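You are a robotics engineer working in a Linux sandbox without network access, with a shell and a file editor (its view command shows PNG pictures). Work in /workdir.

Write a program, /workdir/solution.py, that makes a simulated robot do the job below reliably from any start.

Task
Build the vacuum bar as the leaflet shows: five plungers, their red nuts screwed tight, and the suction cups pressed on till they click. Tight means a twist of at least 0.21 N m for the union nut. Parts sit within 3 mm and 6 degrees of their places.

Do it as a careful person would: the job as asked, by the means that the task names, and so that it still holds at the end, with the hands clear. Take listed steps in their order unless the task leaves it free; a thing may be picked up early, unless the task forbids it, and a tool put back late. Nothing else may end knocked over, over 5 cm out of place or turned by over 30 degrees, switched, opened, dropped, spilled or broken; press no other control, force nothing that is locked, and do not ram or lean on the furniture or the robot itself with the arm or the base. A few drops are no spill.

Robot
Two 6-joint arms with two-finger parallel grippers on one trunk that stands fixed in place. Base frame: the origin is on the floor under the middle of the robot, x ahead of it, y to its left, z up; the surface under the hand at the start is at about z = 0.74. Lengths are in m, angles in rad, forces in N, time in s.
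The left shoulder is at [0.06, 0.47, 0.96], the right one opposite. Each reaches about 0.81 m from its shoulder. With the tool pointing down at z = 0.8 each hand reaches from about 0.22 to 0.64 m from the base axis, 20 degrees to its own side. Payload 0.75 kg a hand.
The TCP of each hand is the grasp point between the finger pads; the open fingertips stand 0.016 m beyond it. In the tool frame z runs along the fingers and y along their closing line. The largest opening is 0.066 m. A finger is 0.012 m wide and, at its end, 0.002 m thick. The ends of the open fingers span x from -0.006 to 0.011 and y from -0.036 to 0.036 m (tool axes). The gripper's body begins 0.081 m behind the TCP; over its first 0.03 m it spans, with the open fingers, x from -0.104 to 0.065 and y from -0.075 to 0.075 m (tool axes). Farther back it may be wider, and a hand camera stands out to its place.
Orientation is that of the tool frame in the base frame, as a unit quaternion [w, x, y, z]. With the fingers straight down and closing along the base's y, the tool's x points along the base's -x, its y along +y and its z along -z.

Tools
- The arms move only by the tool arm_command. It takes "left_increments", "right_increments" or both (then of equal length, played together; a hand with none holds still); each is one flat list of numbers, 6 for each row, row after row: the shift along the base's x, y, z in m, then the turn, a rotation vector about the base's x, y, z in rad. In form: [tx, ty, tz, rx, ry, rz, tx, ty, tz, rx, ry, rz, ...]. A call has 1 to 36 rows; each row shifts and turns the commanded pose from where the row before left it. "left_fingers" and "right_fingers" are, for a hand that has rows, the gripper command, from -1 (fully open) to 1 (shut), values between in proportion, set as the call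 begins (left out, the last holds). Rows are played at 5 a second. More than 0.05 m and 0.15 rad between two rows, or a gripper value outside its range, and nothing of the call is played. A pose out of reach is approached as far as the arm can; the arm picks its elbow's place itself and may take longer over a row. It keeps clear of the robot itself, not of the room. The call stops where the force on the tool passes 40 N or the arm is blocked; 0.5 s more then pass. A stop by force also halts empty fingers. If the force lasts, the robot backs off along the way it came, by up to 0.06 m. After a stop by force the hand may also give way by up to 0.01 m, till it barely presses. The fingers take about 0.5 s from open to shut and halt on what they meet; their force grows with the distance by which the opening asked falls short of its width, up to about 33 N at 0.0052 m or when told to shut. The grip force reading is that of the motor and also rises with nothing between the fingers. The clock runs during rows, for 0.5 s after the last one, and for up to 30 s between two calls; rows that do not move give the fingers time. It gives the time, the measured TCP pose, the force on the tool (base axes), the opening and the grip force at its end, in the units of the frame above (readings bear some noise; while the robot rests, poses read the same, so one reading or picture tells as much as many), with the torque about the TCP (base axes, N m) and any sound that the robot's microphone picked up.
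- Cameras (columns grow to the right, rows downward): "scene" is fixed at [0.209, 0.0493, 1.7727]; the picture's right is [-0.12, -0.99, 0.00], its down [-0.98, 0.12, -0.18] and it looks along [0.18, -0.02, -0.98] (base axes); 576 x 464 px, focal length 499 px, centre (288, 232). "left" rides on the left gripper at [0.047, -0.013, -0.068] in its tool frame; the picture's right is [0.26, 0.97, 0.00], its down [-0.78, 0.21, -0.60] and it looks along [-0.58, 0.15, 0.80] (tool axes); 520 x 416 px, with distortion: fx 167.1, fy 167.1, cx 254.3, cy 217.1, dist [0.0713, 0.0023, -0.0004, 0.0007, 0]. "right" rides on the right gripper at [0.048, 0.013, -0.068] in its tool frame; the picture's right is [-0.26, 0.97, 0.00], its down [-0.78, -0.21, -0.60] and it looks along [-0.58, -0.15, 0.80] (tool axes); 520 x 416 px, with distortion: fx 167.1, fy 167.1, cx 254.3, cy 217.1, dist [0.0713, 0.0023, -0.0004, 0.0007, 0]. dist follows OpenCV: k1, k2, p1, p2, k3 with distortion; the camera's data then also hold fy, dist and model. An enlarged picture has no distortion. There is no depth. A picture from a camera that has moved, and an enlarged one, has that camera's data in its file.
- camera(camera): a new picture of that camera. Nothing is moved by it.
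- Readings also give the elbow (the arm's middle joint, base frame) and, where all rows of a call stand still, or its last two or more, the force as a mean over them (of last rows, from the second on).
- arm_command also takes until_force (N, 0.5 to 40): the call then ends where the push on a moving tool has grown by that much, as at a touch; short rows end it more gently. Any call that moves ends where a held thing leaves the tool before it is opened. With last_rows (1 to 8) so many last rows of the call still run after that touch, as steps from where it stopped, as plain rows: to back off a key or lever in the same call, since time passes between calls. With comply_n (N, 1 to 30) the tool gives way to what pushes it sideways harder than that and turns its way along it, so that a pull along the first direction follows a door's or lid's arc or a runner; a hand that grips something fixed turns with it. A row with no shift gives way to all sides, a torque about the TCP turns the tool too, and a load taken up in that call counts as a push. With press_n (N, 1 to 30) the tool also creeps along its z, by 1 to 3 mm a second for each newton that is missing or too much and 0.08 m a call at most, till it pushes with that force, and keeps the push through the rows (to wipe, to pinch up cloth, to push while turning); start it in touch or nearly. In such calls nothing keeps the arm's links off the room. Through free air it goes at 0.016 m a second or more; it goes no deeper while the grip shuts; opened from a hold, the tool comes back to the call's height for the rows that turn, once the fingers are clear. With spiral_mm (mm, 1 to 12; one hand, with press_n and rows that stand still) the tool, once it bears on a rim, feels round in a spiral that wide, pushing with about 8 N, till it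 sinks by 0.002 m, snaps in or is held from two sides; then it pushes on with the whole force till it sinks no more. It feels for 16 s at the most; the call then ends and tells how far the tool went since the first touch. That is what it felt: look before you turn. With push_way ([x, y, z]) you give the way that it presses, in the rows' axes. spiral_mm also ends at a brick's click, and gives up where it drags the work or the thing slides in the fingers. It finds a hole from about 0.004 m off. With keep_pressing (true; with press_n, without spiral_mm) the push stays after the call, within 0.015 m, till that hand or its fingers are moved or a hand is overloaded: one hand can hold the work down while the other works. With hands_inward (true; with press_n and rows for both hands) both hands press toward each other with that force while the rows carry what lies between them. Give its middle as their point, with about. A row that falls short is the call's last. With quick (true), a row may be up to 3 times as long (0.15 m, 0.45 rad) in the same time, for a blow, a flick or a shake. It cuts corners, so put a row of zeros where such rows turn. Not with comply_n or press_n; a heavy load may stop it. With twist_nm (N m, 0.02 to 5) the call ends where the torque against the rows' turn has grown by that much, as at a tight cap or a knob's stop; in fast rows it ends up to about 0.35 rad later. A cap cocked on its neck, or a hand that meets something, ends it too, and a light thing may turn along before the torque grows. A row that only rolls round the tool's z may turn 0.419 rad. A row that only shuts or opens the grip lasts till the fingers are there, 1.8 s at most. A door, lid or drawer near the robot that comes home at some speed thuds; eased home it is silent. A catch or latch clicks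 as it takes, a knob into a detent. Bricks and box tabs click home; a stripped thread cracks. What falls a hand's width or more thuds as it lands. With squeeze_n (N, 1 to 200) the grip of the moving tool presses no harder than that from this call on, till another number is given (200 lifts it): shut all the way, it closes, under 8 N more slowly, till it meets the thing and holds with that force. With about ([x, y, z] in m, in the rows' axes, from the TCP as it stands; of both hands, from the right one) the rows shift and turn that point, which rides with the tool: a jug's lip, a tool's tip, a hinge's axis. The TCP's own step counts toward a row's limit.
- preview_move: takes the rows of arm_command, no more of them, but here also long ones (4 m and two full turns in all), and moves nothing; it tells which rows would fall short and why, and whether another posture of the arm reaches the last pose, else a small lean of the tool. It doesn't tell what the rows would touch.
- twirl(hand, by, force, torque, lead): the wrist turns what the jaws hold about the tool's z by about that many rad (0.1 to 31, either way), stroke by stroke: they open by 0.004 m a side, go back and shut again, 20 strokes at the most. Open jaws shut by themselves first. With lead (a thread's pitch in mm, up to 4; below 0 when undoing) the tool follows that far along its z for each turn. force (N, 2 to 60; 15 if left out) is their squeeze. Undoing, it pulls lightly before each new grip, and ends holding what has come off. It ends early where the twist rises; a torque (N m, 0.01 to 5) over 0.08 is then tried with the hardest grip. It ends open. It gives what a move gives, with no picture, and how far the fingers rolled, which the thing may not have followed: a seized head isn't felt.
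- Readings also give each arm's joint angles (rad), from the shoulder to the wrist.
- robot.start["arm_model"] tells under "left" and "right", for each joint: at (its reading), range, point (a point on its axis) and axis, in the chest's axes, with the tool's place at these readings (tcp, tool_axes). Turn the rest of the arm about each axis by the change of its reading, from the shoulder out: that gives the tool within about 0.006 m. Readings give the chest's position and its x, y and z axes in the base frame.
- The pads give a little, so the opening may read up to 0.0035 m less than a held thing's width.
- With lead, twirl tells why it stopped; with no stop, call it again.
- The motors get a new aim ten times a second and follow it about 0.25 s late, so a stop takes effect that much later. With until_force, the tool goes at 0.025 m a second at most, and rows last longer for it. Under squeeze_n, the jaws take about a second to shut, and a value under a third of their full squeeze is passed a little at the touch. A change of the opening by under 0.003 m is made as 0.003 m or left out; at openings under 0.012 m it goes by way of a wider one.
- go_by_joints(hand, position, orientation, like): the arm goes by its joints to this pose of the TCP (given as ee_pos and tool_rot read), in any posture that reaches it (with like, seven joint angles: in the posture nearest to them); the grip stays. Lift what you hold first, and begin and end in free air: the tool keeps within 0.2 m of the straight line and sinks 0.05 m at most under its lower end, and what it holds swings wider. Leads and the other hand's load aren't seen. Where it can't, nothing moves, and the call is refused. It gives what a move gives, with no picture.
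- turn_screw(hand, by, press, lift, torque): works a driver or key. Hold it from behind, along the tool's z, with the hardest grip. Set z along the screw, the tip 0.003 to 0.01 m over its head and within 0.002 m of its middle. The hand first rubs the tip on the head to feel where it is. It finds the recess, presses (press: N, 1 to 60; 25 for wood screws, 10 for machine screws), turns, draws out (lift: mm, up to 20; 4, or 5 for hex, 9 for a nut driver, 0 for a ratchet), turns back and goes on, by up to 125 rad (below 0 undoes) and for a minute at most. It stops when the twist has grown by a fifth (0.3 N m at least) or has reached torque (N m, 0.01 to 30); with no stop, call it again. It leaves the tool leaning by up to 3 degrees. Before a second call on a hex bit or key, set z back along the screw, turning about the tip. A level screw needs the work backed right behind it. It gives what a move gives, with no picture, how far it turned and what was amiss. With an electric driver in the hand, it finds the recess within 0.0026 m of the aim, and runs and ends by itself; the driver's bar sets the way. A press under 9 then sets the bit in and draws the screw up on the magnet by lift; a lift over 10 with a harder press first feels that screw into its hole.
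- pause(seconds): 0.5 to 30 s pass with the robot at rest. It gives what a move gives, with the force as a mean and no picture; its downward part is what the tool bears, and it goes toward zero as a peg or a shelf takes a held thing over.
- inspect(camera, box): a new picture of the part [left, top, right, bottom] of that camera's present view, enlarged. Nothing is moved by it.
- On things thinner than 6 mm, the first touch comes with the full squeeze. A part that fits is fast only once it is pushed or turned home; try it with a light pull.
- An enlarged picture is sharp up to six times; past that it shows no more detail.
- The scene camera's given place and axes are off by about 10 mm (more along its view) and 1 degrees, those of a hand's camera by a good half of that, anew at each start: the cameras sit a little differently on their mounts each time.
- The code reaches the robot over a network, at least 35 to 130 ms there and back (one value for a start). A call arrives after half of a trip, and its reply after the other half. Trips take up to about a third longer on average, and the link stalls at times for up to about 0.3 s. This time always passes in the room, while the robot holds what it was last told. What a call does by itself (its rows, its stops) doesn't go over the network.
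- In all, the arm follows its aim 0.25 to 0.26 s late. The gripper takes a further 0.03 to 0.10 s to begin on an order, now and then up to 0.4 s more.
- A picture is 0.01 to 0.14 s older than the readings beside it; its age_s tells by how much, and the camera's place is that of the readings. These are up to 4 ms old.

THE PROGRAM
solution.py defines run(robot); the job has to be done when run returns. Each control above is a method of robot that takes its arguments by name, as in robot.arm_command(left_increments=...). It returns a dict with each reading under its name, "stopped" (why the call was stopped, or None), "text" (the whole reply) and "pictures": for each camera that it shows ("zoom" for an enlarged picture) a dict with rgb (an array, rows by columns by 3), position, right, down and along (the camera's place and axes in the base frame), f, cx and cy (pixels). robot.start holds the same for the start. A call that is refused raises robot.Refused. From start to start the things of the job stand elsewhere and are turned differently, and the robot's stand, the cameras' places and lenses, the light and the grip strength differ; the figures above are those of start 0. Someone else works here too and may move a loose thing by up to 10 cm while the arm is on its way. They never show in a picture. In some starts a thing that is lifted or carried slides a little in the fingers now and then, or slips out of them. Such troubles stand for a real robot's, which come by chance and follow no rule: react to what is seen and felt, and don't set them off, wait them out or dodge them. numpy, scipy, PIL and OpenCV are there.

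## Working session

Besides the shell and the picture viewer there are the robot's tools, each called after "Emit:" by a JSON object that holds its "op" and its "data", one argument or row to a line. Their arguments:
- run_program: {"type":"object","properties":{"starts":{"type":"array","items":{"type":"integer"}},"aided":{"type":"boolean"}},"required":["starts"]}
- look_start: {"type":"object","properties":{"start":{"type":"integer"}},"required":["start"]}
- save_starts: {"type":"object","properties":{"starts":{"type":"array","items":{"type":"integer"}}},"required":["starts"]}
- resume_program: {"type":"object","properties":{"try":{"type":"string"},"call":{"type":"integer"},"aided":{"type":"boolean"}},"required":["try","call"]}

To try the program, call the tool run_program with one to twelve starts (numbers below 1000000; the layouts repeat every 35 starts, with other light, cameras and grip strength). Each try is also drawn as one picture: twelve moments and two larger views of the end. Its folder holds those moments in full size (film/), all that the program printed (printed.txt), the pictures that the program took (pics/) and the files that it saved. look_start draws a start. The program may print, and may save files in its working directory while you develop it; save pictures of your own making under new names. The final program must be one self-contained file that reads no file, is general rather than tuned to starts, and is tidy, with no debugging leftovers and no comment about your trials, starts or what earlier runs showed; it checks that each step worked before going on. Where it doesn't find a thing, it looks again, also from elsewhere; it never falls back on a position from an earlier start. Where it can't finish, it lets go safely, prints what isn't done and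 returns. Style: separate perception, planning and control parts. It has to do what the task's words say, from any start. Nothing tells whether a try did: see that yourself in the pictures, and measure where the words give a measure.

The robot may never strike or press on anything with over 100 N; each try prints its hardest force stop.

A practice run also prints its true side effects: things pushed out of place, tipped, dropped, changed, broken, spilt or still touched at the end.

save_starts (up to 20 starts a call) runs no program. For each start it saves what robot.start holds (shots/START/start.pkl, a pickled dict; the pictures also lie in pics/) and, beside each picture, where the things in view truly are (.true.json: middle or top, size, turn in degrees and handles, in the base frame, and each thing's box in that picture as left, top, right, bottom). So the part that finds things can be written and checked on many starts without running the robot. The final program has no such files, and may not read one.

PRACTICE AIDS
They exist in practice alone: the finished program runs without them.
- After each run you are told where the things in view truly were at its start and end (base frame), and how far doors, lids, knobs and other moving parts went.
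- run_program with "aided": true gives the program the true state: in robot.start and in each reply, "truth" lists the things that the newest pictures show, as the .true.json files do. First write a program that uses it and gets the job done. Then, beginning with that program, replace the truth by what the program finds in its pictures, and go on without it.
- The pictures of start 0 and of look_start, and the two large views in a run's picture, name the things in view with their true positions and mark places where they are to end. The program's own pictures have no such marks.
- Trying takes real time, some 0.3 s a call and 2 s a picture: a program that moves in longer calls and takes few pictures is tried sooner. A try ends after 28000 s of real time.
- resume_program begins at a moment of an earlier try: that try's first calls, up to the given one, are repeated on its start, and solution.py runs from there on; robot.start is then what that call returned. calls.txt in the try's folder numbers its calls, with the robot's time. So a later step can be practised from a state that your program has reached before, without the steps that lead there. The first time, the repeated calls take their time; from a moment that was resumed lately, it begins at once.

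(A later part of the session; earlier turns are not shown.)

```bash
cd /workdir && cat src/k_plan.py
```

```text
# ======================================================================
# Planning: grasps and obstacles
# ======================================================================

HEADROOM = 0.15  # above the table: what the hand and its load keep to on their way
FINGER_ROOM = 16 * MM  # by which the fingers open wider than a part
PINCH = np.array([2.5, 0, 11.5]) * MM  # where the fingers take a part, in the tool's frame


def pointing(azimuth, tilt):
    """The tool's axes with the fingers leaning toward an azimuth and the camera on the low side."""
    return about_z(azimuth) @ about_y(np.pi - tilt)


def grasp_of(shape, lean, pinch=PINCH):
    """A body in the tool's frame whose axis leans by some angle from the fingers'."""
    axis = -np.array([np.sin(lean), 0, np.cos(lean)])
    return Body(shape, pinch - shape.grip_height * axis, axis)


def lean_of(held):
    return float(np.arctan2(-held.axis[0], -held.axis[2]))


def hold_pose(held, target, closing):
    """The tool's pose that has a held body at the target, the fingers closing toward an azimuth."""
    R = axes_of(target.axis, heading(closing)) @ axes_of(held.axis, Y).T
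    return Pose(target.foot - R @ held.foot, R)


def above_table(pose, table_z, gap=0.0):
    """The pose or array of poses, raised where the fingertips would touch the table."""
    tips = np.vstack([finger_corners(gap, side, back=0) for side in (-1, 1)])
    lowest = pose.p[..., 2] + (pose.R[..., 2, :] @ tips.T).min(-1)
    return pose.shifted(np.maximum(table_z + 0.8 * MM - lowest, 0)[..., None] * UP)


class Hold:
    """A way of taking a loose part: the tool's axes if the part points along x, where on its axis, and the opening."""

    def __init__(self, axes, height, gap):
        self.axes, self.height, self.gap = axes, height, gap

    def pose(self, body):
        R = about_z(azimuth_of(body.axis)) @ self.axes
        return Pose(body.point(self.height) - R @ PINCH, R)


def block(xs, ys, zs, spacing):
    """Points that fill a box, given in millimetres."""
    lines = [np.linspace(low, high, int(np.ceil((high - low) / spacing)) + 1) for low, high in (xs, ys, zs)]
    return np.array(list(itertools.product(*lines))) * MM


def hand_points(camera_y):
    return np.vstack([block((-24, 24), (-77, 77), (-105, -81), 12),  # the fingers' rail
                      block((30, 63), (camera_y - 10, camera_y + 10), (-92, -81), 11),  # the camera's bracket
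                      block((42, 60), (camera_y - 10, camera_y + 10), (-68, -68), 10),  # the camera
                      block((-104, -55), (-25, 25), (-140, -92), 13),  # the box opposite
                      block((-30, 30), (-30, 30), (-225, -105), 30)])


HAND_BODY = {"left": hand_points(-13), "right": hand_points(13)}


def finger_points(gap):
    points = np.vstack([block((max(-2 - 0.345 * back, -28), min(8 + 0.204 * back, 28)),
                              (0.09 * back, min(1.6 + 0.432 * back, 30)), (16 - back, 16 - back), 10)
                        for back in (0, 6, 12, 19, 27, 35, 44, 53, 62, 72, 84)]) + gap / 2 * Y
    return np.vstack([points, points * [1, -1, 1]])


class Obstacles:
    """How high things stand on the table, cell by cell."""
    CELL, CORNER, SIZE = 2 * MM, np.array([0.0, -0.66]), (450, 720)
    MARGINS = np.array([2, 4, 6, 8, 12, 16]) * MM
    BARE, UNSEEN = -1, -0.5  # in place of a height
    FLAT_THINGS = 20 * MM  # the height taken for whatever else covers the table

    def __init__(self, table_z, ground, bodies):
        self.table_z = table_z
        self.heights = ground.copy()
        ring = circle(12)
        for body in bodies:
            for radius, height in body.shape.rims:
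                middle = body.point(height)
                self.raise_to(middle + radius * ring, middle[2] + radius * length(body.axis[:2]) - table_z)
        self.ceilings = [np.maximum(cv2.dilate(self.heights, disc(margin / self.CELL)) + 0.4 * margin,
                                    cv2.dilate(self.heights, disc(0.5 * margin / self.CELL)) + margin)
                         for margin in self.MARGINS]

    @classmethod
    def cells(cls, points):
        """The rows and columns of some points."""
        cells = np.clip(np.round((points[..., :2] - cls.CORNER) / cls.CELL), 0, np.subtract(cls.SIZE, 1)).astype(int)
        return cells[..., 0], cells[..., 1]

    @classmethod
    def grid(cls, z, stride=1):
        places = np.moveaxis(np.mgrid[:cls.SIZE[0]:stride, :cls.SIZE[1]:stride], 0, -1) * cls.CELL + cls.CORNER
        return np.dstack([places, np.full(places.shape[:2], z)])

    @classmethod
    def ground(cls, world):
        """The heights of the bar and of all else that isn't a part."""
        coarse = cls.grid(world.table_z, 2)
        bare, seen = np.zeros((2, *coarse.shape[:2]), bool)
        for name, angles, gap, mask in world.floor_views:
            camera, lens = world.camera(name, angles), world.arms[name].wide_view
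            near = ~bare & (np.linalg.norm(coarse - camera.p, axis=-1) < 0.45)
            bare[near] = share_in(lens, camera, mask, coarse[near][:, None]) > 0
            near &= ~seen
            points = camera.into(coarse[near])
            seen[near] = (lens.contains(lens.project(points)) & ~finger_shadow(world.mount(name), gap)(points)
                          & ~bar_shadow(camera.inverse() @ world.bar_frame())(points))
        seen &= np.cumsum(bare, 0) > 0  # nothing stands short of the table's near edge
        covered, seen = (np.uint8(mask).repeat(2, 0).repeat(2, 1) for mask in (seen & ~bare, seen | bare))
        covered &= cv2.dilate(cv2.erode(covered, disc(18 * MM / cls.CELL)), disc(26 * MM / cls.CELL))
        along, beyond, _ = np.moveaxis(world.bar_frame().into(cls.grid(0)) * [1, -1, 1], -1, 0)
        inward = cv2.distanceTransform(covered, cv2.DIST_L2, 3) * cls.CELL
        leaflet = (beyond > 0.15) * (np.abs(along) < 0.35) * np.clip(2.5 * (inward - 20 * MM), 0, 0.25)
        heights = np.where(covered, cls.FLAT_THINGS + leaflet * world.bar_known, np.where(seen, cls.BARE, cls.UNSEEN))
        heights[(np.abs(np.abs(along) - 151 * MM) < 16 * MM) & (np.abs(beyond) < 46 * MM)] = cls.FLAT_THINGS
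        heights[(np.abs(along) < 185 * MM) & (np.abs(beyond) < 21 * MM)] = BAR_TOP
        return heights.astype(np.float32)

    def raise_to(self, outline, height):
        rows, columns = self.cells(outline)
        patch = self.heights[rows.min():rows.max() + 1, columns.min():columns.max() + 1]
        corners = np.int32(np.c_[columns - columns.min(), rows - rows.min()])
        inside = cv2.fillConvexPoly(np.zeros(patch.shape, np.uint8), corners, 1) > 0
        patch[inside] = np.maximum(patch[inside], height)

    def clearance(self, name, poses, gap):
        """The margin by which a hand, in each of an array of poses, clears everything."""
        points = np.vstack([HAND_BODY[name], finger_points(gap)]) @ np.swapaxes(poses.R, -1, -2) + poses.p[:, None]
        cells, levels = self.cells(points), points[..., 2] - self.table_z
        passed = np.sum([np.all(levels > ceiling[cells], 1) for ceiling in self.ceilings], 0)
        over_table = np.maximum(levels[:, :len(HAND_BODY[name])].min(1) - 5 * MM, 0)
        return np.minimum(np.r_[0, self.MARGINS][passed], over_table)

    def room(self):
        """Each cell's distance from the nearest thing or edge of the table."""
        return cv2.distanceTransform(np.uint8(self.heights == self.BARE), cv2.DIST_L2, 3) * self.CELL


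# ======================================================================
# Planning: which hand takes which part where
# ======================================================================

class Planner:
    """Weighs the ways of holding and carrying things."""
    LEANS = np.arange(-180, 180, 5) * DEG
    CLOSINGS = np.arange(-180, 180, 5) * DEG
    ATTITUDES = np.array([about_z(turn * DEG) @ rot(slant * DEG * X) @ pointing(0, tilt * DEG)
                          for turn in range(0, 360, 10) for slant in range(-20, 21, 10) for tilt in range(-60, 61, 10)])
    REGRASP = 6.0  # the cost of setting a part down on the way
    STRAINED = 40.0  # the cost of a hold that is only just possible
    HOPELESS = 1e3

    def __init__(self, world):
        self.world = world
        self.mapped, self.heights = None, None
        self.unrest = 0.0  # chance in the costs, so that a way that failed isn't chosen for ever
        self.chance = np.random.default_rng(0)
        self.bar_origin = None  # where the bar was before any nut was turned

    @property
    def ground(self):
        known = len(self.world.floor_views), tuple(np.round(self.world.state[self.world.bar] / [1, 1, 5] / MM))
        if known != self.mapped:
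            self.mapped, self.heights = known, Obstacles.ground(self.world)
        return self.heights

    def obstacles(self, without=(), more=()):
        return Obstacles(self.world.table_z, self.ground, self.world.bodies(without) + list(more))

    def route(self, name, start, goal, held):
        """Joint angles that lead from above one pose to above another, over everything between."""
        arm = self.world.arms[name]
        ceiling = self.world.table_z + np.maximum(cv2.dilate(self.ground, disc(8)), HEADROOM)
        load = [held.foot, held.point(held.shape.height)] if held else []
        points = np.vstack([HAND_BODY[name], finger_points(MAX_GAP / 2)] + load)

        def over(pose):
            outer = pose.out(points)
            return arm.within_reach(pose.shifted(max(np.max(ceiling[Obstacles.cells(outer)] - outer[:, 2]), 0) * UP))

        first, last = arm.angles(over(start)), arm.angles(over(goal))
        path = np.linspace(first, last, int(np.max(np.abs(last - first) / [1, 1, 1, 2, 2, 2]) / 0.068) + 2)
        for angles in itertools.chain(path[1:-1], path[1:-1]):
            angles[:3] = arm.angles(over(arm.pose(angles)))[:3]
        return path

    def closings(self, body):
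        return azimuth_of(body.axis) + np.array([-0.5, 0.5]) * np.pi if body.lying else self.CLOSINGS

    def strain(self, name, poses, gap, obstacles, rise, pressing=False):
        """The cost of each of an array of poses. The hand has to be able to rise from there."""
        arm, R = self.world.arms[name], poses.R
        angles = arm.angles(poses)
        readings = angles - self.world.offsets(name)
        span = np.maximum(*(np.linalg.norm(arm.stretch(poses.shifted(step * UP)), axis=-1) for step in (0, rise)))
        tilt = np.arccos(np.clip(-R[..., 2, 2], -1, 1))
        spare = np.minimum(readings - arm.limits[:, 0], arm.limits[:, 1] - readings + [0, 0.08, 0, 0, 0, 0]).min(-1)
        roll, bend = np.abs(readings[..., 3]), readings[..., 4]
        excess = np.max([(tilt - 52 * DEG) / (14 * DEG), (span - arm.reach) / (5 * MM), (0.2 - span) / 0.02,
                         (0.35 - bend) / 0.12, (roll - 1.9) / 0.4, (0.12 - spare) / 0.03], 0)  # 1 at the very limit
        usable, clearance = excess < 1, np.zeros(tilt.shape)
        clearance[usable] = obstacles.clearance(name, Pose(poses.p[usable], R[usable]), gap)
        cost = (((tilt / (28 * DEG)) ** 2 * np.where(R[..., 2, 0] > 0, 2, 1) + 0.5 * roll ** 2) * (1 + pressing)
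                + 0.025 * readings[..., 5] ** 4 + 5 * np.maximum(0.7 - bend, 0) ** 2
                + np.maximum(1 + (span - arm.reach) / 0.025, 0) ** 2
                + 8 * (1 - clearance / Obstacles.MARGINS[-1]) ** 2
                + self.STRAINED * ((excess > 0) * (1 + excess) + (clearance < 3 * MM)))
        return np.where(clearance > 0, cost, np.inf)

    def costs(self, name, body, obstacles, rise, leans=LEANS, pinch=PINCH):
        """The cost of holding a body by its waist, by lean and closing direction."""
        shape = body.shape
        outer = np.array([axes_of(body.axis, heading(closing)) for closing in self.closings(body)])
        inner = np.array([axes_of(grasp_of(shape, lean).axis, Y).T for lean in leans])
        R = outer @ inner[:, None]
        poses = Pose(body.point(shape.grip_height) - R @ pinch, R)
        pressing = shape is CUP and body.foot[2] > self.world.table_z + BAR_TOP
        return (self.strain(name, poses, shape.grip_width + FINGER_ROOM, obstacles, rise, pressing)
                + self.unrest * self.chance.random(len(leans))[:, None])

    def task(self, target):
        """For a loose part, a part to be fitted or a resting body: the body, its obstacles and the rise."""
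        if isinstance(target, Body):
            return target, self.obstacles(), 0.04
        if isinstance(target, Part):
            return self.world.body(target), self.obstacles([target], target.snags), 0.04
        return self.world.body(target), self.obstacles([target.stack]), target.stack.shape.height - target.level + 0.015

    def table(self, body, obstacles, rise):
        """The least cost of holding a body, by hand and lean."""
        return np.array([self.costs(name, body, obstacles, rise).min(1) for name in HANDS])

    def closing(self, name, target, lean):
        """The best closing direction for a hand that holds the target at a lean."""
        body, obstacles, rise = self.task(target)
        costs = self.costs(name, body, obstacles, rise, [lean])[0]
        if np.isinf(costs.min()):
            raise Mishap(f"the {name} hand has no room for the {body.shape.name}")
        return self.closings(body)[costs.argmin()]

    def hold(self, name, part, lean):
        """How a hand takes a loose part: by its waist at a lean, or, if that is None, in any way."""
        body, shape = self.world.body(part), part.shape
        if lean is None:
            cost, hold = self.odd_hold(name, part)
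            if np.isinf(cost):
                raise Mishap(f"the {name} hand has no room for the {shape.name}")
            return hold
        R = hold_pose(grasp_of(shape, lean), body, self.closing(name, part, lean)).R
        return Hold(about_z(-azimuth_of(body.axis)) @ R, shape.grip_height, shape.grip_width + FINGER_ROOM)

    def odd_hold(self, name, part):
        """The easiest hold that will lift a part, be it slanting, askew, off its waist or by its ends: (cost, hold)."""
        (body, obstacles, rise), shape = self.task(part), part.shape
        skew = np.arcsin(np.abs(self.ATTITUDES[..., 1] @ about_z(-azimuth_of(body.axis)) @ body.axis) * 0.9999) / DEG
        heights = [shape.grip_height] + [28 * MM, 8 * MM] * (shape is PLUNGER)
        ways = [(height, shape.grip_width + 11 * MM, skew / 7) for height in heights]  # with the opening and its risk
        if body.lying:
            ways += [(height, shape.grip_width + 19 * MM, skew / 14) for height in heights[:2]]
            ways += [(shape.height / 2, min(shape.height + 12 * MM, MAX_GAP), 1.5 + (90 - skew) / 8)]
        best = np.inf, None
        for height, gap, risk in ways:
            holds = Hold(self.ATTITUDES, height, gap)
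            poses = above_table(holds.pose(body), self.world.table_z, gap)
            shallow = (poses.p - holds.pose(body).p)[:, 2] / (1.2 * MM)
            sound = np.flatnonzero((risk < 3) & (shallow < 3))
            costs = self.strain(name, Pose(poses.p[sound], poses.R[sound]), gap, obstacles, rise)
            costs += (risk ** 2 + shallow ** 2)[sound] + self.unrest * self.chance.random(len(sound))
            if costs.min(initial=np.inf) < best[0]:
                best = costs.min(), Hold(self.ATTITUDES[sound[costs.argmin()]], height, gap)
        return best

    def spots(self, obstacles):
        """Some free places on the table: for both hands, and for each."""
        room, places = obstacles.room(), Obstacles.grid(self.world.table_z)
        far = np.array([np.linalg.norm((places - arm.shoulder)[..., :2], axis=-1) for arm in self.world.arms.values()])
        spots = []
        for distances in (far.max(0), far[0], far[1]):
            merit = np.where(room > 30 * MM, 2 * np.minimum(room, 0.06) - np.abs(distances - 0.42), -np.inf)
            for _ in range(4):
                if np.isfinite(merit.max()):
                    spots.append(places[np.unravel_index(merit.argmax(), merit.shape)])
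                    merit[np.linalg.norm(places - spots[-1], axis=-1) < 0.06] = -np.inf
        return np.reshape(spots, (-1, 3))

    def rests(self, shape, obstacles, upright):
        """Some bodies, upright or in any pose, as which a part could be set down."""
        axes, half = [UP] if upright else shape.ends + shape.sides(12), shape.height / 2
        return [Body(shape, spot + shape.level(axis, half) * UP - half * axis, axis)
                for spot in self.spots(obstacles) for axis in axes]

    def put_away(self, name, held, pose, gap):
        """The easiest pose for leaving what a hand holds on the table, if it can be just as that lies in it now."""
        obstacles, shape, axis = self.obstacles(), held.shape, pose.R @ held.axis
        attitudes = np.array([rot_between(axis, shape.settled(axis)) @ pose.R, pointing(0, 0)])
        R, half = about_z(self.CLOSINGS)[:, None] @ attitudes, shape.height / 2
        places = (self.spots(obstacles)[:, None, None] + shape.level(R @ held.axis, half)[..., None] * UP
                  - R @ held.point(half))
        poses = Pose(places, np.broadcast_to(R, places.shape + (3,)))
        costs = np.minimum(self.strain(name, poses, gap, obstacles, 0.04), self.HOPELESS) + [0, 2 * self.STRAINED]
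        best = np.unravel_index(costs.argmin(), costs.shape)
        return Pose(poses.p[best], poses.R[best])

    def rescue(self, shape):
        """Like next_move, for a fallen part that is hard to take by its waist: any hold will do, and any free place."""
        for part in self.world.parts(shape):
            usual = self.table(*self.task(part)).min()
            if np.isinf(usual) or usual > self.STRAINED and not self.world.body(part).upright:
                costs = [self.odd_hold(name, part)[0] for name in HANDS]
                if min(costs) < usual - self.REGRASP:
                    return HANDS[np.argmin(costs)], None, part, None
        return None

    def next_move(self, shape, stacks):
        """What to carry next: (hand's name, lean, part, the fitting it becomes or the body it rests as), or None."""
        parts, obstacles = self.world.parts(shape), self.obstacles()
        fittings = [stack.bearing(shape) for stack in stacks]
        rests = self.rests(shape, obstacles, all(self.world.body(part).upright for part in parts))
        targets = fittings + rests
        sources = np.array([self.table(*self.task(part)) for part in parts])
        tables = np.array([self.table(*self.task(fitting)) for fitting in fittings]
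                          + [self.table(body, obstacles, 0.04) for body in rests])
        steps = np.array([(table + tables).min((1, 2)) for table in tables[len(fittings):]]).reshape(-1, len(targets))
        onward = np.full((len(targets), len(fittings)), np.inf)  # from each target on to each socket
        np.fill_diagonal(onward, 0)
        for _ in range(3):
            onward[len(fittings):] = self.REGRASP + (steps[..., None] + onward).min(1)
        ways = (sources[:, None] + tables).min((2, 3))[..., None] + onward  # by part, first target and socket
        totals = np.minimum(ways.min(1), self.HOPELESS)
        pairs = [pair for pair in zip(*linear_sum_assignment(totals)) if totals[pair] < self.HOPELESS]
        if not pairs:
            return None
        part, socket = max(pairs, key=lambda pair: tables[pair[1]].min() - 0.3 * sources[pair[0]].min())
        target = ways[part, :, socket].argmin()
        hand, lean = np.unravel_index((sources[part] + tables[target]).argmin(), tables[target].shape)
        return HANDS[hand], self.LEANS[lean], parts[part], targets[target]

    def regrasp(self, fitting):
        """How to take hold of a part that isn't home on its socket: (hand's name, lean)."""
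        costs = self.table(*self.task(fitting)) + self.table(*self.task(fitting.stack.bearing(fitting.shape)))
        hand, lean = np.unravel_index(costs.argmin(), costs.shape)
        return HANDS[hand], self.LEANS[lean]

    def early_move(self):
        """Like next_move, for a part that the things on the bar would later put out of reach. None if there is none."""
        world = self.world
        finished = [world.body(stack.bearing(shape)) for stack in world.stacks for shape in ORDER]
        for part in world.parts(NUT) + world.parts(CUP):
            body = world.body(part)
            later = self.table(body, self.obstacles([part], finished), 0.04).min()
            if later < self.REGRASP:
                continue
            now, obstacles = self.table(*self.task(part)), self.obstacles(more=finished)
            rests = self.rests(part.shape, obstacles, body.upright)
            ways = np.array([now + self.table(rest, obstacles, 0.04) for rest in rests])
            if rests and ways.min() < later - 1:
                rest, hand, lean = np.unravel_index(ways.argmin(), ways.shape)
                return HANDS[hand], self.LEANS[lean], part, rests[rest]
        return None

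    def strokes(self, nut):
        """How to screw a nut down: (hand's name, grasp, the first and last closing direction of a stroke)."""
        body, obstacles = self.world.body(nut.stack.bearing(NUT)), self.obstacles([nut.stack])
        best = 0, None
        for name, lean in itertools.product(HANDS, np.arange(0, 61, 5) * DEG):
            pinch = PINCH if lean else PINCH * [0.3, 1, 1]
            costs = self.costs(name, body, obstacles, 0.02, [lean], pinch)[0]
            for usable, worth in ((costs < self.STRAINED, 1), (np.isfinite(costs), 0.2)):
                for last in np.flatnonzero(usable & ~np.roll(usable, 1)):
                    arc = (np.roll(usable, -last).argmin() - 1) * (self.CLOSINGS[1] - self.CLOSINGS[0])
                    merit = worth * (arc - 30 * DEG) * (1 - lean / (100 * DEG))
                    if merit > best[0]:
                        best = merit, (name, grasp_of(NUT, lean, pinch), self.CLOSINGS[last] + np.array([arc, 0]))
        if best[1] is None:
            raise Mishap("no hand can turn the nut")
        return best[1]

    def push_on(self, nut):
        """The force to keep on a nut in a stroke: down till its thread has caught, then against the bar's creeping."""
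        place = self.world.bar_frame().p * [1, 1, 0]
        if self.bar_origin is None:
            self.bar_origin = place
        if nut.level > NUT.home + 2.8 * MM:
            return -2 * UP
        return 5 * (self.bar_origin - place) / max(length(self.bar_origin - place), 10 * MM)
```

```bash
cd /workdir && cat src/p_skills.py
```

```text
# ======================================================================
# Control: the skills of one hand
# ======================================================================

class Worker:
    """One hand with its camera. Each skill checks its outcome, and raises Mishap if it failed."""
    FREE_TURN = 18.4  # radians: a little less than a nut turns before it bears on its seat
    ON_THREAD = NUT.home + 9 * MM  # a nut above this level is caught on the plunger
    SNUG, TIGHT = 0.15, 0.38  # N m as read, which includes the joint's friction
    CUP_SQUEEZE = 12  # newtons, which leave a cup nearly round
    ON_TIP = CUP.home + 6.3 * MM  # the level at which a cup rests on a plunger before it is pressed
    CUP_ON = CUP.home + 2.5 * MM  # a cup below this level has snapped on

    def __init__(self, robot, world, planner, name):
        self.world, self.planner, self.name = world, planner, name
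        self.hand = Hand(robot, world, name)
        self.eye = Eye(robot, world, self.hand)
        self.side = self.hand.arm.side
        self.parked = False

    # ---- getting about

    def travel(self, goal, down=True, **options):
        """Goes up, across, and then, unless told not to, down to a pose."""
        hand, start = self.hand, self.hand.pose
        self.parked = False
        step = start.step_to(goal)
        if down and length(step[:2]) < 0.02 and length(step[3:]) < 0.1:
            hand.move(goal, **options)
            return
        route = self.planner.route(self.name, start, goal, hand.held)
        path = hand.line(start, hand.arm.pose(route[0])) + list(route[1:])
        hand.play(path + hand.line(hand.arm.pose(route[-1]), goal) * down, rest=1, **options)

    def rise(self):
        self.travel(self.hand.pose, down=False)

    def park(self):
        if not self.parked:
            self.travel(Pose([0.3, self.side * 0.52, 1.05], pointing(0, 0.2)))
            self.parked = True

    def view_pose(self, x, y, azimuth, tilt, distance):
        """The pose that points at a spot of the table; y and the azimuth count toward the hand's own side."""
        R = pointing(self.side * azimuth * DEG, tilt * DEG)
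        return self.hand.arm.within_reach(Pose([x, self.side * y, TABLE_Z] - distance * R[:, 2], R))

    def look_from(self, pose):
        self.travel(pose)
        if not self.eye.calibrated:
            self.eye.calibrate()
        self.eye.scan()

    # ---- taking and setting down

    def confirm(self, part):
        """Measures a loose part if it should show, and forgets it if it isn't there."""
        if self.eye.shows(part) and not self.eye.sight(part):
            self.world.loose.remove(part)
            raise Mishap(f"a {part.shape.name} isn't where it was")

    def seize(self, thing, by_waist=True):
        """Shuts the fingers on a thing that is between them."""
        hand, shape = self.hand, thing.shape
        least, most = shape.grip_width + np.array([-10, 2]) * MM if by_waist else (5 * MM, hand.gap - 2 * MM)
        hand.grip(0, rest=6 if shape is CUP else 3, squeeze_n=self.CUP_SQUEEZE if shape is CUP else 200)
        if not least < hand.gap < most:
            self.world.unsettle(thing, 10 * MM)
            raise Mishap(f"the fingers missed a {shape.name}")

    def feel_down(self, pose, part):
        """Takes a short step down toward a part. If the fingers are held up, it notes where."""
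        hand = self.hand
        for push in (None, 3):
            hand.move(pose, 0.01, push=push)
            if hand.pose.p[2] < pose.p[2] + 5 * MM:
                return
            hand.moved_freely = False
        tips = hand.pose.out([finger_corners(hand.gap, side, back=0).mean(0) for side in (-1, 1)])
        part.snags += [Body(SNAG, tip - SNAG.height * UP) for tip in tips]
        raise Mishap("something is in the fingers' way")

    def pick(self, part, lean):
        """Lifts a loose part: by its waist at a lean, or, if that is None, in any way."""
        world, hand = self.world, self.hand

        def goal(height=0.0):
            return above_table(hold.pose(world.body(part)), world.table_z, hold.gap).shifted(height * UP)

        hold = self.planner.hold(self.name, part, lean)
        self.travel(goal(), down=False, gap=hold.gap)
        self.eye.scan()
        self.confirm(part)
        hold = self.planner.hold(self.name, part, lean)
        self.travel(goal(18 * MM), gap=hold.gap)
        self.confirm(part)
        for height in (8 * MM, 0):
            self.feel_down(goal(height), part)
        hand.settle(goal(), 2 * MM)
        self.seize(part, by_waist=lean is not None)
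        hand.held = world.body(part).seen_from(hand.pose)
        world.loose.remove(part)
        self.rise()
        self.check_held()

    def holding(self):
        return self.hand.held is not None and self.hand.gap > 5 * MM

    def check_grip(self):
        if not self.holding():
            raise Mishap(f"a {self.hand.held.shape.name} slipped out")

    def check_held(self):
        self.check_grip()
        self.eye.sight_held()

    def release(self):
        """Takes the load off the arm, and opens the fingers."""
        hand = self.hand
        hand.relax()
        hand.grip(min(hand.gap + FINGER_ROOM + 2 * MM, MAX_GAP), squeeze_n=200)
        hand.held = None

    def set_down(self, rest=None):
        """Leaves the held part on the table: as a given body, or else in the easiest way."""
        world, hand = self.world, self.hand

        def goal(height):
            pose = hold_pose(hand.held, rest, closing) if rest else easiest
            return above_table(pose, world.table_z, hand.gap).shifted(height * UP)

        if rest:
            closing = self.planner.closing(self.name, rest, lean_of(hand.held))
        else:
            easiest = self.planner.put_away(self.name, hand.held, hand.pose, hand.gap + FINGER_ROOM)
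        self.travel(goal(15 * MM))
        self.check_held()
        hand.move(goal(-1.5 * MM), 4 * MM, push=0)
        left = hand.held.placed_by(hand.pose)
        self.release()
        part = world.add_part(left, 3 * MM)
        self.rise()
        self.confirm(part)

    # ---- fitting

    def level(self, stack):
        """How high the held part's foot is above the bar."""
        return self.hand.pose.out(self.hand.held.foot)[2] - self.world.body(stack).foot[2]

    def fitting_pose(self, stack, closing, level):
        """The pose that has the held part on a stack's axis, its foot at a level."""
        held = self.hand.held
        return hold_pose(held, self.world.body(stack.bearing(held.shape, level)), closing)

    def line_up(self, stack, goal):
        """Brings the held part down to just above a stack, correcting by what the camera sees. False if it is off."""
        top, seen = stack.shape.height, False
        for height in (13 * MM, 4 * MM):
            self.hand.move(goal(top + height), 0.01)
            self.check_grip()
            seen |= self.eye.sight_both(stack)
        if not seen:
            raise Mishap("lost sight of the socket")
        return self.hand.miss(goal(top), self.hand.held.foot) < 2.5 * MM

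    def fit(self, stack):
        """Puts the held part on a stack."""
        fitting = stack.bearing(self.hand.held.shape)
        for _ in range(2):
            closing = self.planner.closing(self.name, fitting, lean_of(self.hand.held))
            goal = functools.partial(self.fitting_pose, stack, closing)
            self.travel(goal(stack.shape.height + 45 * MM))
            self.check_grip()
            if self.eye.sight_both(stack):
                break
            self.eye.scan()
        else:
            raise Mishap("the bar isn't where it was")
        lower = {PLUNGER: self.lower_plunger, NUT: self.lower_nut, CUP: self.lower_cup}[fitting.shape]
        for _ in range(6):
            if self.line_up(stack, goal):
                entered = lower(fitting, goal)
                self.world.unsettle(stack, 1 * MM)
                if entered:
                    self.leave(fitting)
                    return
        raise Mishap(f"a {fitting.shape.name} wouldn't go on")

    def leave(self, fitting):
        """Lets go of a part on its stack, and looks how it sits."""
        self.check_grip()
        fitting.stack.parts.append(fitting)
        self.hand.held = None
        if fitting.shape is CUP:
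            self.straighten(fitting)
        self.release()
        self.check_top(fitting.stack)
        self.rise()

    def sink(self, stack, goal, level, slack):
        """Lowers the held part to a level, with a light push if it lags. False if it is caught on the way."""
        for push in (0, 2):
            self.hand.move(goal(level), slack, push=push)
            if self.level(stack) < level + slack:
                return True
        return False

    def lower_plunger(self, fitting, goal):
        stack = fitting.stack
        return self.sink(stack, goal, SOCKET.height - 8 * MM, 3.5 * MM) and self.sink(stack, goal, PLUNGER.home, 4 * MM)

    def lower_nut(self, fitting, goal):
        """Passes the plunger's tip, centres the nut once more for the sleeve, and goes on down to the thread."""
        stack, top = fitting.stack, fitting.stack.shape.height
        if not self.sink(stack, goal, top - 13.5 * MM, 3.5 * MM):
            return False
        self.eye.sight_both(stack)
        fitting.level = NUT.home + 4.5 * MM
        return self.sink(stack, goal, top - 26 * MM, 3.5 * MM) and self.sink(stack, goal, fitting.level, 4 * MM)

    def lower_cup(self, fitting, goal):
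        """Sets the cup on the plunger's tip, stands it upright there, and presses it home."""
        hand = self.hand
        hand.move(goal(self.ON_TIP - 1.5 * MM), 2 * MM, push=0)
        hand.move(goal(self.ON_TIP), rest=1, push=3, gap=0, squeeze_n=200)
        if self.stand_cup(fitting.stack) and self.press_cup(fitting.stack):
            return True
        hand.relax()
        hand.grip(0, squeeze_n=self.CUP_SQUEEZE)
        return False

    def cup_on_tip(self, stack):
        """Looks whether the held cup's foot is round the plunger's tip, or else right over it."""
        self.check_grip()
        self.eye.sight_both(stack)
        aside = self.hand.pose.out(self.hand.held.foot) - self.world.body(stack).foot
        return length(aside[:2]) < (2.5 if aside[2] < stack.shape.height - MM else 1.1) * MM

    def turn_upright(self, cup, push):
        """Turns the hand about the foot of a cup that is between its fingers, so as to stand the cup upright."""
        hand = self.hand
        hand.play([hand.arm.angles(hand.pose.turned(rotvec(rot_between(cup.axis, UP)), cup.foot))], push=push)

    def stand_cup(self, stack):
        """Gets the held cup to stand upright on the plunger's tip. False if it is beside the tip or on its end."""
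        for _ in range(4):
            if not self.cup_on_tip(stack):
                return False
            cup = self.hand.held.placed_by(self.hand.pose)
            if angle_between(cup.axis, UP) < 3 * DEG:
                break
            self.turn_upright(cup, push=4)
        return True

    def press_cup(self, stack):
        """Pushes straight down, harder step by step, till the cup snaps home."""
        hand = self.hand
        home = hand.pose.shifted((CUP.home - self.level(stack)) * UP)
        for force in range(6, 28, 3):
            with contextlib.suppress(Mishap):
                hand.move(home, push=force)
            if hand.heard("snap", "click"):
                hand.move(home, push=0)
                return True
            if hand.reply["stopped"] or hand.miss(home) > 4 * MM or self.level(stack) < CUP.home - 4 * MM:
                break
        hand.relax()
        return self.cup_on_tip(stack) and self.level(stack) < self.CUP_ON

    def straighten(self, cup):
        """Stands a gripped cup upright: once it is on, it keeps any lean that the fingers give it."""
        cup.straightenings += 1
        for _ in range(3):
            if not self.eye.sight_top(cup.stack, self.ON_TIP) or cup.tilt < 2 * DEG:
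                break
            self.turn_upright(self.world.body(cup), push=0)

    def sight_top(self, stack):
        """Looks at the part that tops a stack, and notes whether it is home. False if it isn't seen."""
        top = stack.parts[-1]
        if top.shape is PLUNGER:
            top.fast = self.eye.sight(stack)
            return top.fast
        if not self.eye.sight_top(stack, self.ON_THREAD if top.turned else PLUNGER.height):
            return False
        if top.shape is CUP:
            top.fast = top.level < self.CUP_ON and top.tilt < (4, 4, 4, 5, 5, 90)[min(top.straightenings, 5)] * DEG
        return True

    def check_top(self, stack):
        """Makes sure of the part that tops a stack. If the stack shows without it, it is struck out."""
        for again in (False, True):
            if again:
                self.hand.move(self.hand.pose.shifted(45 * MM * UP))
                self.eye.scan()
            if self.sight_top(stack):
                return
        top = stack.parts.pop()
        if top.turned or top.fast or not self.eye.sight(stack):
            stack.parts.append(top)
        raise Mishap(f"a {top.shape.name} isn't seen on its socket")

    def refit(self, fitting, lean):
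        """Takes hold of a part that doesn't sit right on its stack, and fits it again."""
        hand, stack, shape = self.hand, fitting.stack, fitting.shape

        def goal(height=0.0):
            return hold_pose(grasp_of(shape, lean), self.world.body(fitting), closing).shifted(height * UP)

        closing = self.planner.closing(self.name, fitting, lean)
        self.travel(goal(12 * MM), gap=shape.grip_width + FINGER_ROOM)
        self.check_top(stack)
        if fitting.fast or shape is NUT and fitting.level < self.ON_THREAD:
            return
        hand.settle(goal(), 1.5 * MM)
        self.seize(fitting)
        hand.held = self.world.body(stack.parts.pop()).seen_from(hand.pose)
        if shape is CUP and fitting.level < self.CUP_ON:
            hand.grip(0, rest=2, squeeze_n=200)
            self.leave(fitting)
        elif shape is CUP and self.lower_cup(fitting, functools.partial(self.fitting_pose, stack, closing)):
            self.leave(fitting)
        else:
            self.fit(stack)

    # ---- screwing

    def tighten(self, nut, grasp, closings):
        """Screws a nut down, stroke by stroke, till it is tight."""
        hand, stack, gap = self.hand, nut.stack, NUT.grip_width + FINGER_ROOM - 2 * MM
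        (first, last), upright = closings, abs(lean_of(grasp)) < DEG

        def goal(closing):
            return hold_pose(grasp, self.world.body(nut), closing)

        self.travel(goal(first).shifted(12 * MM * UP), gap=gap)
        while not nut.fast:
            self.check_top(stack)
            if nut.level > self.ON_THREAD or nut.turned > 2 * self.FREE_TURN:
                nut.turned = 0.0
                raise Mishap("a nut doesn't go down its thread")
            hand.settle(goal(first), 1.5 * MM)
            self.seize(nut)
            nut.fast = self.stroke(nut, first - last, upright)
            hand.relax()
            hand.grip(gap)
            self.world.unsettle(stack, 2 * MM)
            self.check_top(stack)
            if not nut.fast:
                closing = (first + last) / 2 + wrap(azimuth_of(hand.pose.R[:, 1]) - (first + last) / 2)
                hand.settle(goal(closing), 2.5 * MM)
                self.turn(nut, closing - first, upright)
        nut.level = NUT.home
        self.rise()

    def turn(self, nut, angle, upright, push=None):
        """Turns the hand clockwise about a nut, which it grips if there is a push. False if the twist stopped it."""
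        if upright:
            return self.hand.roll(angle, **({"twist_nm": 0.4} if push is not None and angle > 0.5 else {}))
        return self.hand.swivel(self.world.body(nut).foot, angle, push=push)

    def stroke(self, nut, arc, upright):
        """Turns the gripped nut by up to an arc: briskly while it is free, then step by step. True once it is tight.

        It is tight when the twist is high, or when the fingers at their hardest grip are forced apart by its corners.
        A leaning hand feels the twist less well, and so has to feel more of it.
        """
        hand, push = self.hand, self.planner.push_on(nut)
        hand.relax(push)
        twist, start, narrowest, sliding_off = 0.0, hand.pose, hand.gap, hand.gap - 2 * MM
        while arc > 0.03 and hand.gap > sliding_off and (upright or hand.miss(start) < 6 * MM):
            small = (0.07 if twist > self.SNUG else 0.3) if upright else 0.15
            step = min(max(self.FREE_TURN - nut.turned, small), arc)
            if not self.turn(nut, step, upright, push):
                nut.turned = max(nut.turned, self.FREE_TURN)
                return False
            arc, nut.turned = arc - step, nut.turned + step
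            felt, twist, narrowest = (twist + hand.twist) / 2, hand.twist, min(narrowest, hand.gap)
            slipping = hand.gap > narrowest + 0.45 * MM
            if nut.turned > self.FREE_TURN and (slipping or felt > self.TIGHT + 0.15 * (not upright)):
                return True
        return False

    # ---- after a mishap

    def get_clear(self):
        """Lets go of anything that is fixed, and lifts the hand."""
        if not self.holding():
            self.hand.held = None
            if self.hand.gap < NUT.grip_width + 3 * MM and not self.parked:
                self.release()
        if not self.parked:
            self.rise()

    def look_on(self, stack):
        """Looks whether a lost part has fallen on a stack."""
        if stack.wanted and self.eye.shows(stack):
            stack.parts.append(stack.bearing(stack.wanted))
            if not self.sight_top(stack):
                stack.parts.pop()
```

```bash
cd /workdir && cat src/z_job.py src/m_control.py
```

```text
# ======================================================================
# The job
# ======================================================================

class Job:
    """Follows the leaflet: all plungers, then all nuts, then all cups."""
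    # (x, y, azimuth, tilt, distance) for either hand: the first ones for the survey, the others for searching
    VIEWS = [(0.53, 0.1, 0, 25, 0.32), (0.36, 0.1, -30, 10, 0.25), (0.62, 0.12, -35, 30, 0.27),
             (0.6, 0.33, -60, 25, 0.25), (0.38, 0.35, 30, 10, 0.25)]
    SEARCH_VIEWS = [(0.55, 0.5, 0, 10, 0.24), (0.42, 0.5, -70, 15, 0.24), (0.28, 0.28, -50, 0, 0.24),
                    (0.45, 0.25, 60, 0, 0.24), (0.3, 0.0, -90, 15, 0.24), (0.5, -0.05, -50, 35, 0.26),
                    (0.68, 0.25, -20, 30, 0.26), (0.5, 0.42, 80, 10, 0.24)]
    MISHAPS_ALLOWED = 30

    def __init__(self, robot):
        self.world = World({name: Arm(robot.start, name) for name in HANDS})
        self.planner = Planner(self.world)
        self.workers = {name: Worker(robot, self.world, self.planner, name) for name in HANDS}
        self.setbacks = Mishap, robot.Refused
        self.survey = list(itertools.product(HANDS, self.VIEWS))  # the views that are still to be taken
        self.target = None  # the fitting that the part in hand is to become

    def use(self, name):
        """The worker of that name, with the other one out of its way."""
        for worker in self.workers.values():
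            if worker.name != name:
                worker.park()
        return self.workers[name]

    def search(self, found):
        """Looks from one place after another, the nearest first, till a test is passed."""
        for worker in sorted(self.workers.values(), key=lambda worker: worker.parked):
            views = [worker.view_pose(*view) for view in self.VIEWS + self.SEARCH_VIEWS]
            if not worker.parked and not found():
                worker.eye.scan()
            while views and not found():
                nearest = np.argmin([length(view.p - worker.hand.pose.p) for view in views])
                self.use(worker.name).look_from(views.pop(nearest))
        return found()

    def look_at(self, point):
        """Looks down on a point of the table with the nearer hand."""
        worker = self.use(HANDS[int(point[1] < 0)])
        outward = (point - worker.hand.arm.shoulder) * [1, worker.side, 0]
        tilt = np.interp(length(outward), [0.4, 0.7], [0, 35])
        worker.look_from(worker.view_pose(point[0], worker.side * point[1], azimuth_of(outward) / DEG, tilt, 0.22))

    def step(self):
        """Does the next thing that is to be done. False if nothing is left."""
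        world = self.world
        if self.survey:
            name, view = self.survey.pop(0)
            self.use(name).look_from(self.workers[name].view_pose(*view))
            return True
        if not self.search(lambda: world.bar_sure) and not world.bar_known:
            raise Unfinished("the bar isn't to be seen")
        for stack in world.stacks:
            if stack.parts and not stack.parts[-1].fast:
                self.secure(stack.parts[-1])
                return True
        for shape in ORDER:
            stacks = [stack for stack in world.stacks if stack.wanted is shape]
            if stacks:
                self.carry(shape, stacks)
                return True
        return False

    def secure(self, fitting):
        """Brings home a part that is on its stack."""
        if fitting.shape is NUT and fitting.level < Worker.ON_THREAD:
            name, grasp, closings = self.planner.strokes(fitting)
            self.use(name).tighten(fitting, grasp, closings)
        else:
            name, lean = self.planner.regrasp(fitting)
            self.use(name).refit(fitting, lean)

    def carry(self, shape, stacks):
        if not self.search(lambda: not self.world.missing(shape)) and not self.world.parts(shape):
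            raise Unfinished(f"a {shape.name} isn't to be seen")
        planner, bare = self.planner, not any(stack.parts for stack in self.world.stacks)
        move = planner.rescue(shape) or bare and planner.early_move() or planner.next_move(shape, stacks)
        if not move:
            for body in [self.world.body(part) for part in self.world.parts(shape)]:
                self.look_at(body.foot)
            raise Mishap(f"no {shape.name} can be brought to a free socket")
        name, lean, part, target = move
        worker = self.use(name)
        worker.pick(part, lean)
        if isinstance(target, Fitting):
            self.target = target
            worker.fit(target.stack)
        else:
            worker.set_down(target)
        self.target = None

    def recover(self):
        """Gets both hands clear and empty."""
        for worker in self.workers.values():
            worker.get_clear()
            if worker.hand.held:
                worker.set_down()
            elif self.target and self.target.stack.wanted is self.target.shape and not worker.parked:
                worker.look_on(self.target.stack)
        self.target, self.world.bar_sure = None, False

    def build(self):
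        """Works till all is done, getting over mishaps on the way."""
        mishaps, troubled = 0, False
        while True:
            try:
                if troubled:
                    self.recover()
                troubled = False
                if not self.step():
                    return
                self.planner.unrest /= 2
            except self.setbacks as mishap:
                mishaps, troubled = mishaps + 1, True
                if mishaps > self.MISHAPS_ALLOWED:
                    raise Unfinished(mishap) from mishap
                print("Going on after:", mishap)
                self.planner.unrest += 1

    def finish(self):
        """Sets down whatever is still held, and draws both hands back."""
        for _ in range(3):
            with contextlib.suppress(*self.setbacks):
                self.recover()
                for worker in self.workers.values():
                    worker.park()
                return

    def outcome(self):
        """What is done and what isn't, in words."""
        good = [part.shape for stack in self.world.stacks for part in stack.parts if part.fast and part.tilt < 6 * DEG]
        lacking = [len(self.world.stacks) - good.count(shape) for shape in ORDER]
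        if any(lacking):
            return "Not done: {} plungers aren't in, {} nuts aren't tight, {} cups aren't on straight.".format(*lacking)
        return "Done: all plungers are in, their nuts tight and their cups on."


def run(robot):
    job = Job(robot)
    try:
        job.build()
    except Unfinished as reason:
        print("Giving up:", reason)
    job.finish()
    print(job.outcome())


# ======================================================================
# Control: one arm
# ======================================================================

class Hand:
    """Moves one arm. The poses that it takes and tells are true ones, as the world has them.

    The soft joints trail the pose that they are told, the aim: they sag under the arm's weight,
    and friction holds each one back till the aim leads it by a certain angle. The hand allows for both.
    """
    SAG = np.array([0, -2.7, -1.6, -5.2, -3.9, 0]) * 1e-3  # radians for each N m of load
    FRICTION = np.array([1.9, 16, 4.8, 1.5, 2.8, 1.4]) * 1e-3  # the lead at which a joint follows
    ROWS_PER_CALL = 36

    def __init__(self, robot, world, name):
        self.robot, self.world, self.name = robot, world, name
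        self.arm = world.arms[name]
        self.reply = robot.start
        self.held = None  # the body in the fingers, in the tool's frame
        self.guess_aim()

    # ---- readings

    def reading(self, key):
        return np.array(self.reply[f"{self.name}_{key}"])

    @property
    def angles(self):
        return self.reading("joint angles")[Arm.JOINTS] * self.arm.mirror

    @property
    def motors(self):
        """The joint readings, less their rounding as far as the camera has shown it."""
        return self.angles + self.world.rounding(self.name)

    @property
    def gap(self):
        return float(self.reading("finger_gap"))

    @property
    def pose(self):
        return self.world.tool(self.name, self.angles)

    @property
    def camera(self):
        return self.world.camera(self.name, self.angles)

    @property
    def twist(self):
        """The torque with which the fingers turn something clockwise about the upright."""
        fingers = self.pose.R[:, 2]
        return float(self.reading("wrist_torque") @ fingers / fingers[2])

    def heard(self, *sounds):
        return any(sound in str(self.reply.get("heard", "")) for sound in sounds)

    def miss(self, pose, point=PINCH):
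        """How far to the side a point of the tool is from where a pose would have it."""
        return length((pose.out(point) - self.pose.out(point))[:2])

    # ---- the aim

    def aim_for(self, motors):
        """The aim that brings the motors to some angles."""
        return self.arm.within_reach(self.arm.pose(motors + self.SAG * self.arm.load(motors) + self.lead), 4 * MM)

    def guess_aim(self):
        """At the start and after a stop, the robot aims so as to stay where it is."""
        self.lead = self.FRICTION * [0, 0.5, 0, 0, 0, 0]
        self.aim = self.aim_for(self.angles)
        self.doubt = 4.0  # the variance of the aim, as a multiple of that of a move's outcome
        self.moved_freely = False

    def learn(self):
        """After a move through free air, corrects the idea of the aim by where the motors have got to."""
        if self.moved_freely:
            gain = self.doubt / (self.doubt + 1)
            self.aim, self.doubt = self.aim.toward(self.aim_for(self.motors), gain), gain
        self.moved_freely = False

    def command(self, rows, gap=None, **options):
        options[f"{self.name}_increments"] = [float(value) for value in np.ravel(rows)]
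        if gap is not None:
            options[f"{self.name}_fingers"] = float(np.clip(1 - 2 * gap / MAX_GAP, -1, 1))
        before, self.reply = self.angles, self.robot.arm_command(**options)
        self.world.note_move(self.name, self.angles - before)

    def send(self, rows, **options):
        """Plays rows. False if they ended early: at the twist that was asked for, or for want of reach."""
        rows = np.round(rows, 4)
        for first in range(0, len(rows), self.ROWS_PER_CALL):
            self.command(rows[first:first + self.ROWS_PER_CALL], **options)
            stopped = self.reply["stopped"]
            if stopped or "out of reach" in self.reply["text"]:
                self.guess_aim()
                if stopped and "torque grew" not in stopped:
                    raise Mishap(f"the {self.name} arm stopped: {stopped}")
                return False
        for row in rows:
            self.aim = Pose(self.aim.p + row[:3], rot(row[3:]) @ self.aim.R)
        return True

    # ---- moves

    def grip(self, gap, rest=3, **options):
        self.learn()
        self.send(np.zeros((rest, 6)), gap=gap, **options)

    def roll(self, angle, **options):
        """Turns the tool about its own axis, by the last joint alone."""
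        self.learn()
        count = int(abs(angle) / 0.41) + 1
        return self.send([np.r_[0, 0, 0, self.aim.R[:, 2] * angle / count]] * count, **options)

    def play(self, path, rest=0, push=None, **options):
        """Follows a path of true joint angles. With a push (newtons, downward or a vector) it is to touch something."""
        self.learn()
        steps = [self.motors] + [angles - self.world.bias(self.name, angles) for angles in path]
        strain = self.arm.strain(steps[-1], push if np.ndim(push) else -(push or 0) * UP)
        aim, rows = self.aim, []
        for before, after in zip(steps, steps[1:]):
            self.lead = np.clip(self.lead + 8 * (after - before) + strain, -self.FRICTION, self.FRICTION)
            last, aim = aim, self.aim_for(after + strain)
            step = last.step_to(aim)
            count = int(max(length(step[:3]) / 0.049, length(step[3:]) / 0.149)) + 1
            rows += [step / count] * count
        self.doubt += 0.1 + min(length(steps[-1] - steps[0]), 0.6)
        done = self.send(rows + [np.zeros(6)] * rest, **options)
        self.moved_freely = done and push is None
        return done

    def relax(self, push=0):
        """Takes the load off the joints, where they are, but for a push."""
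        self.learn()
        self.lead = np.zeros(6)
        self.play([self.world.true_angles(self.name, self.angles)], push=push)

    def line(self, start, goal, pace=0.03):
        """Joint angles along a straight way, at most `pace` apart, and closer toward the end."""
        step = start.step_to(goal)
        count = int(1.5 * max(length(step[:3]) / pace, length(step[3:]) / 0.11)) + 1
        shares = np.sin(np.linspace(0, np.pi / 2, count + 1)[1:])
        return [self.arm.angles(self.arm.within_reach(start.toward(goal, share))) for share in shares]

    def move(self, pose, pace=0.03, **options):
        """Goes straight up or down to a pose, making up for any small miss to the side at the outset."""
        start = pose.shifted((self.pose.p[2] - pose.p[2]) * UP)
        return self.play(self.line(start, pose, pace), **options)

    def swivel(self, centre, angle, **options):
        """Turns the tool clockwise about the upright through a point."""
        start = self.pose
        turns = np.linspace(0, -angle, int(abs(angle) / 0.125) + 2)[1:]
        return self.play([self.arm.angles(start.turned(turn * UP, centre)) for turn in turns], **options)

    def settle(self, pose, tolerance):
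        """Goes to a pose that is near, in up to three goes."""
        for _ in range(3):
            if self.miss(pose) < tolerance and abs(self.pose.p[2] - pose.p[2]) < 1.5 * tolerance:
                break
            self.move(pose, 0.01)
```

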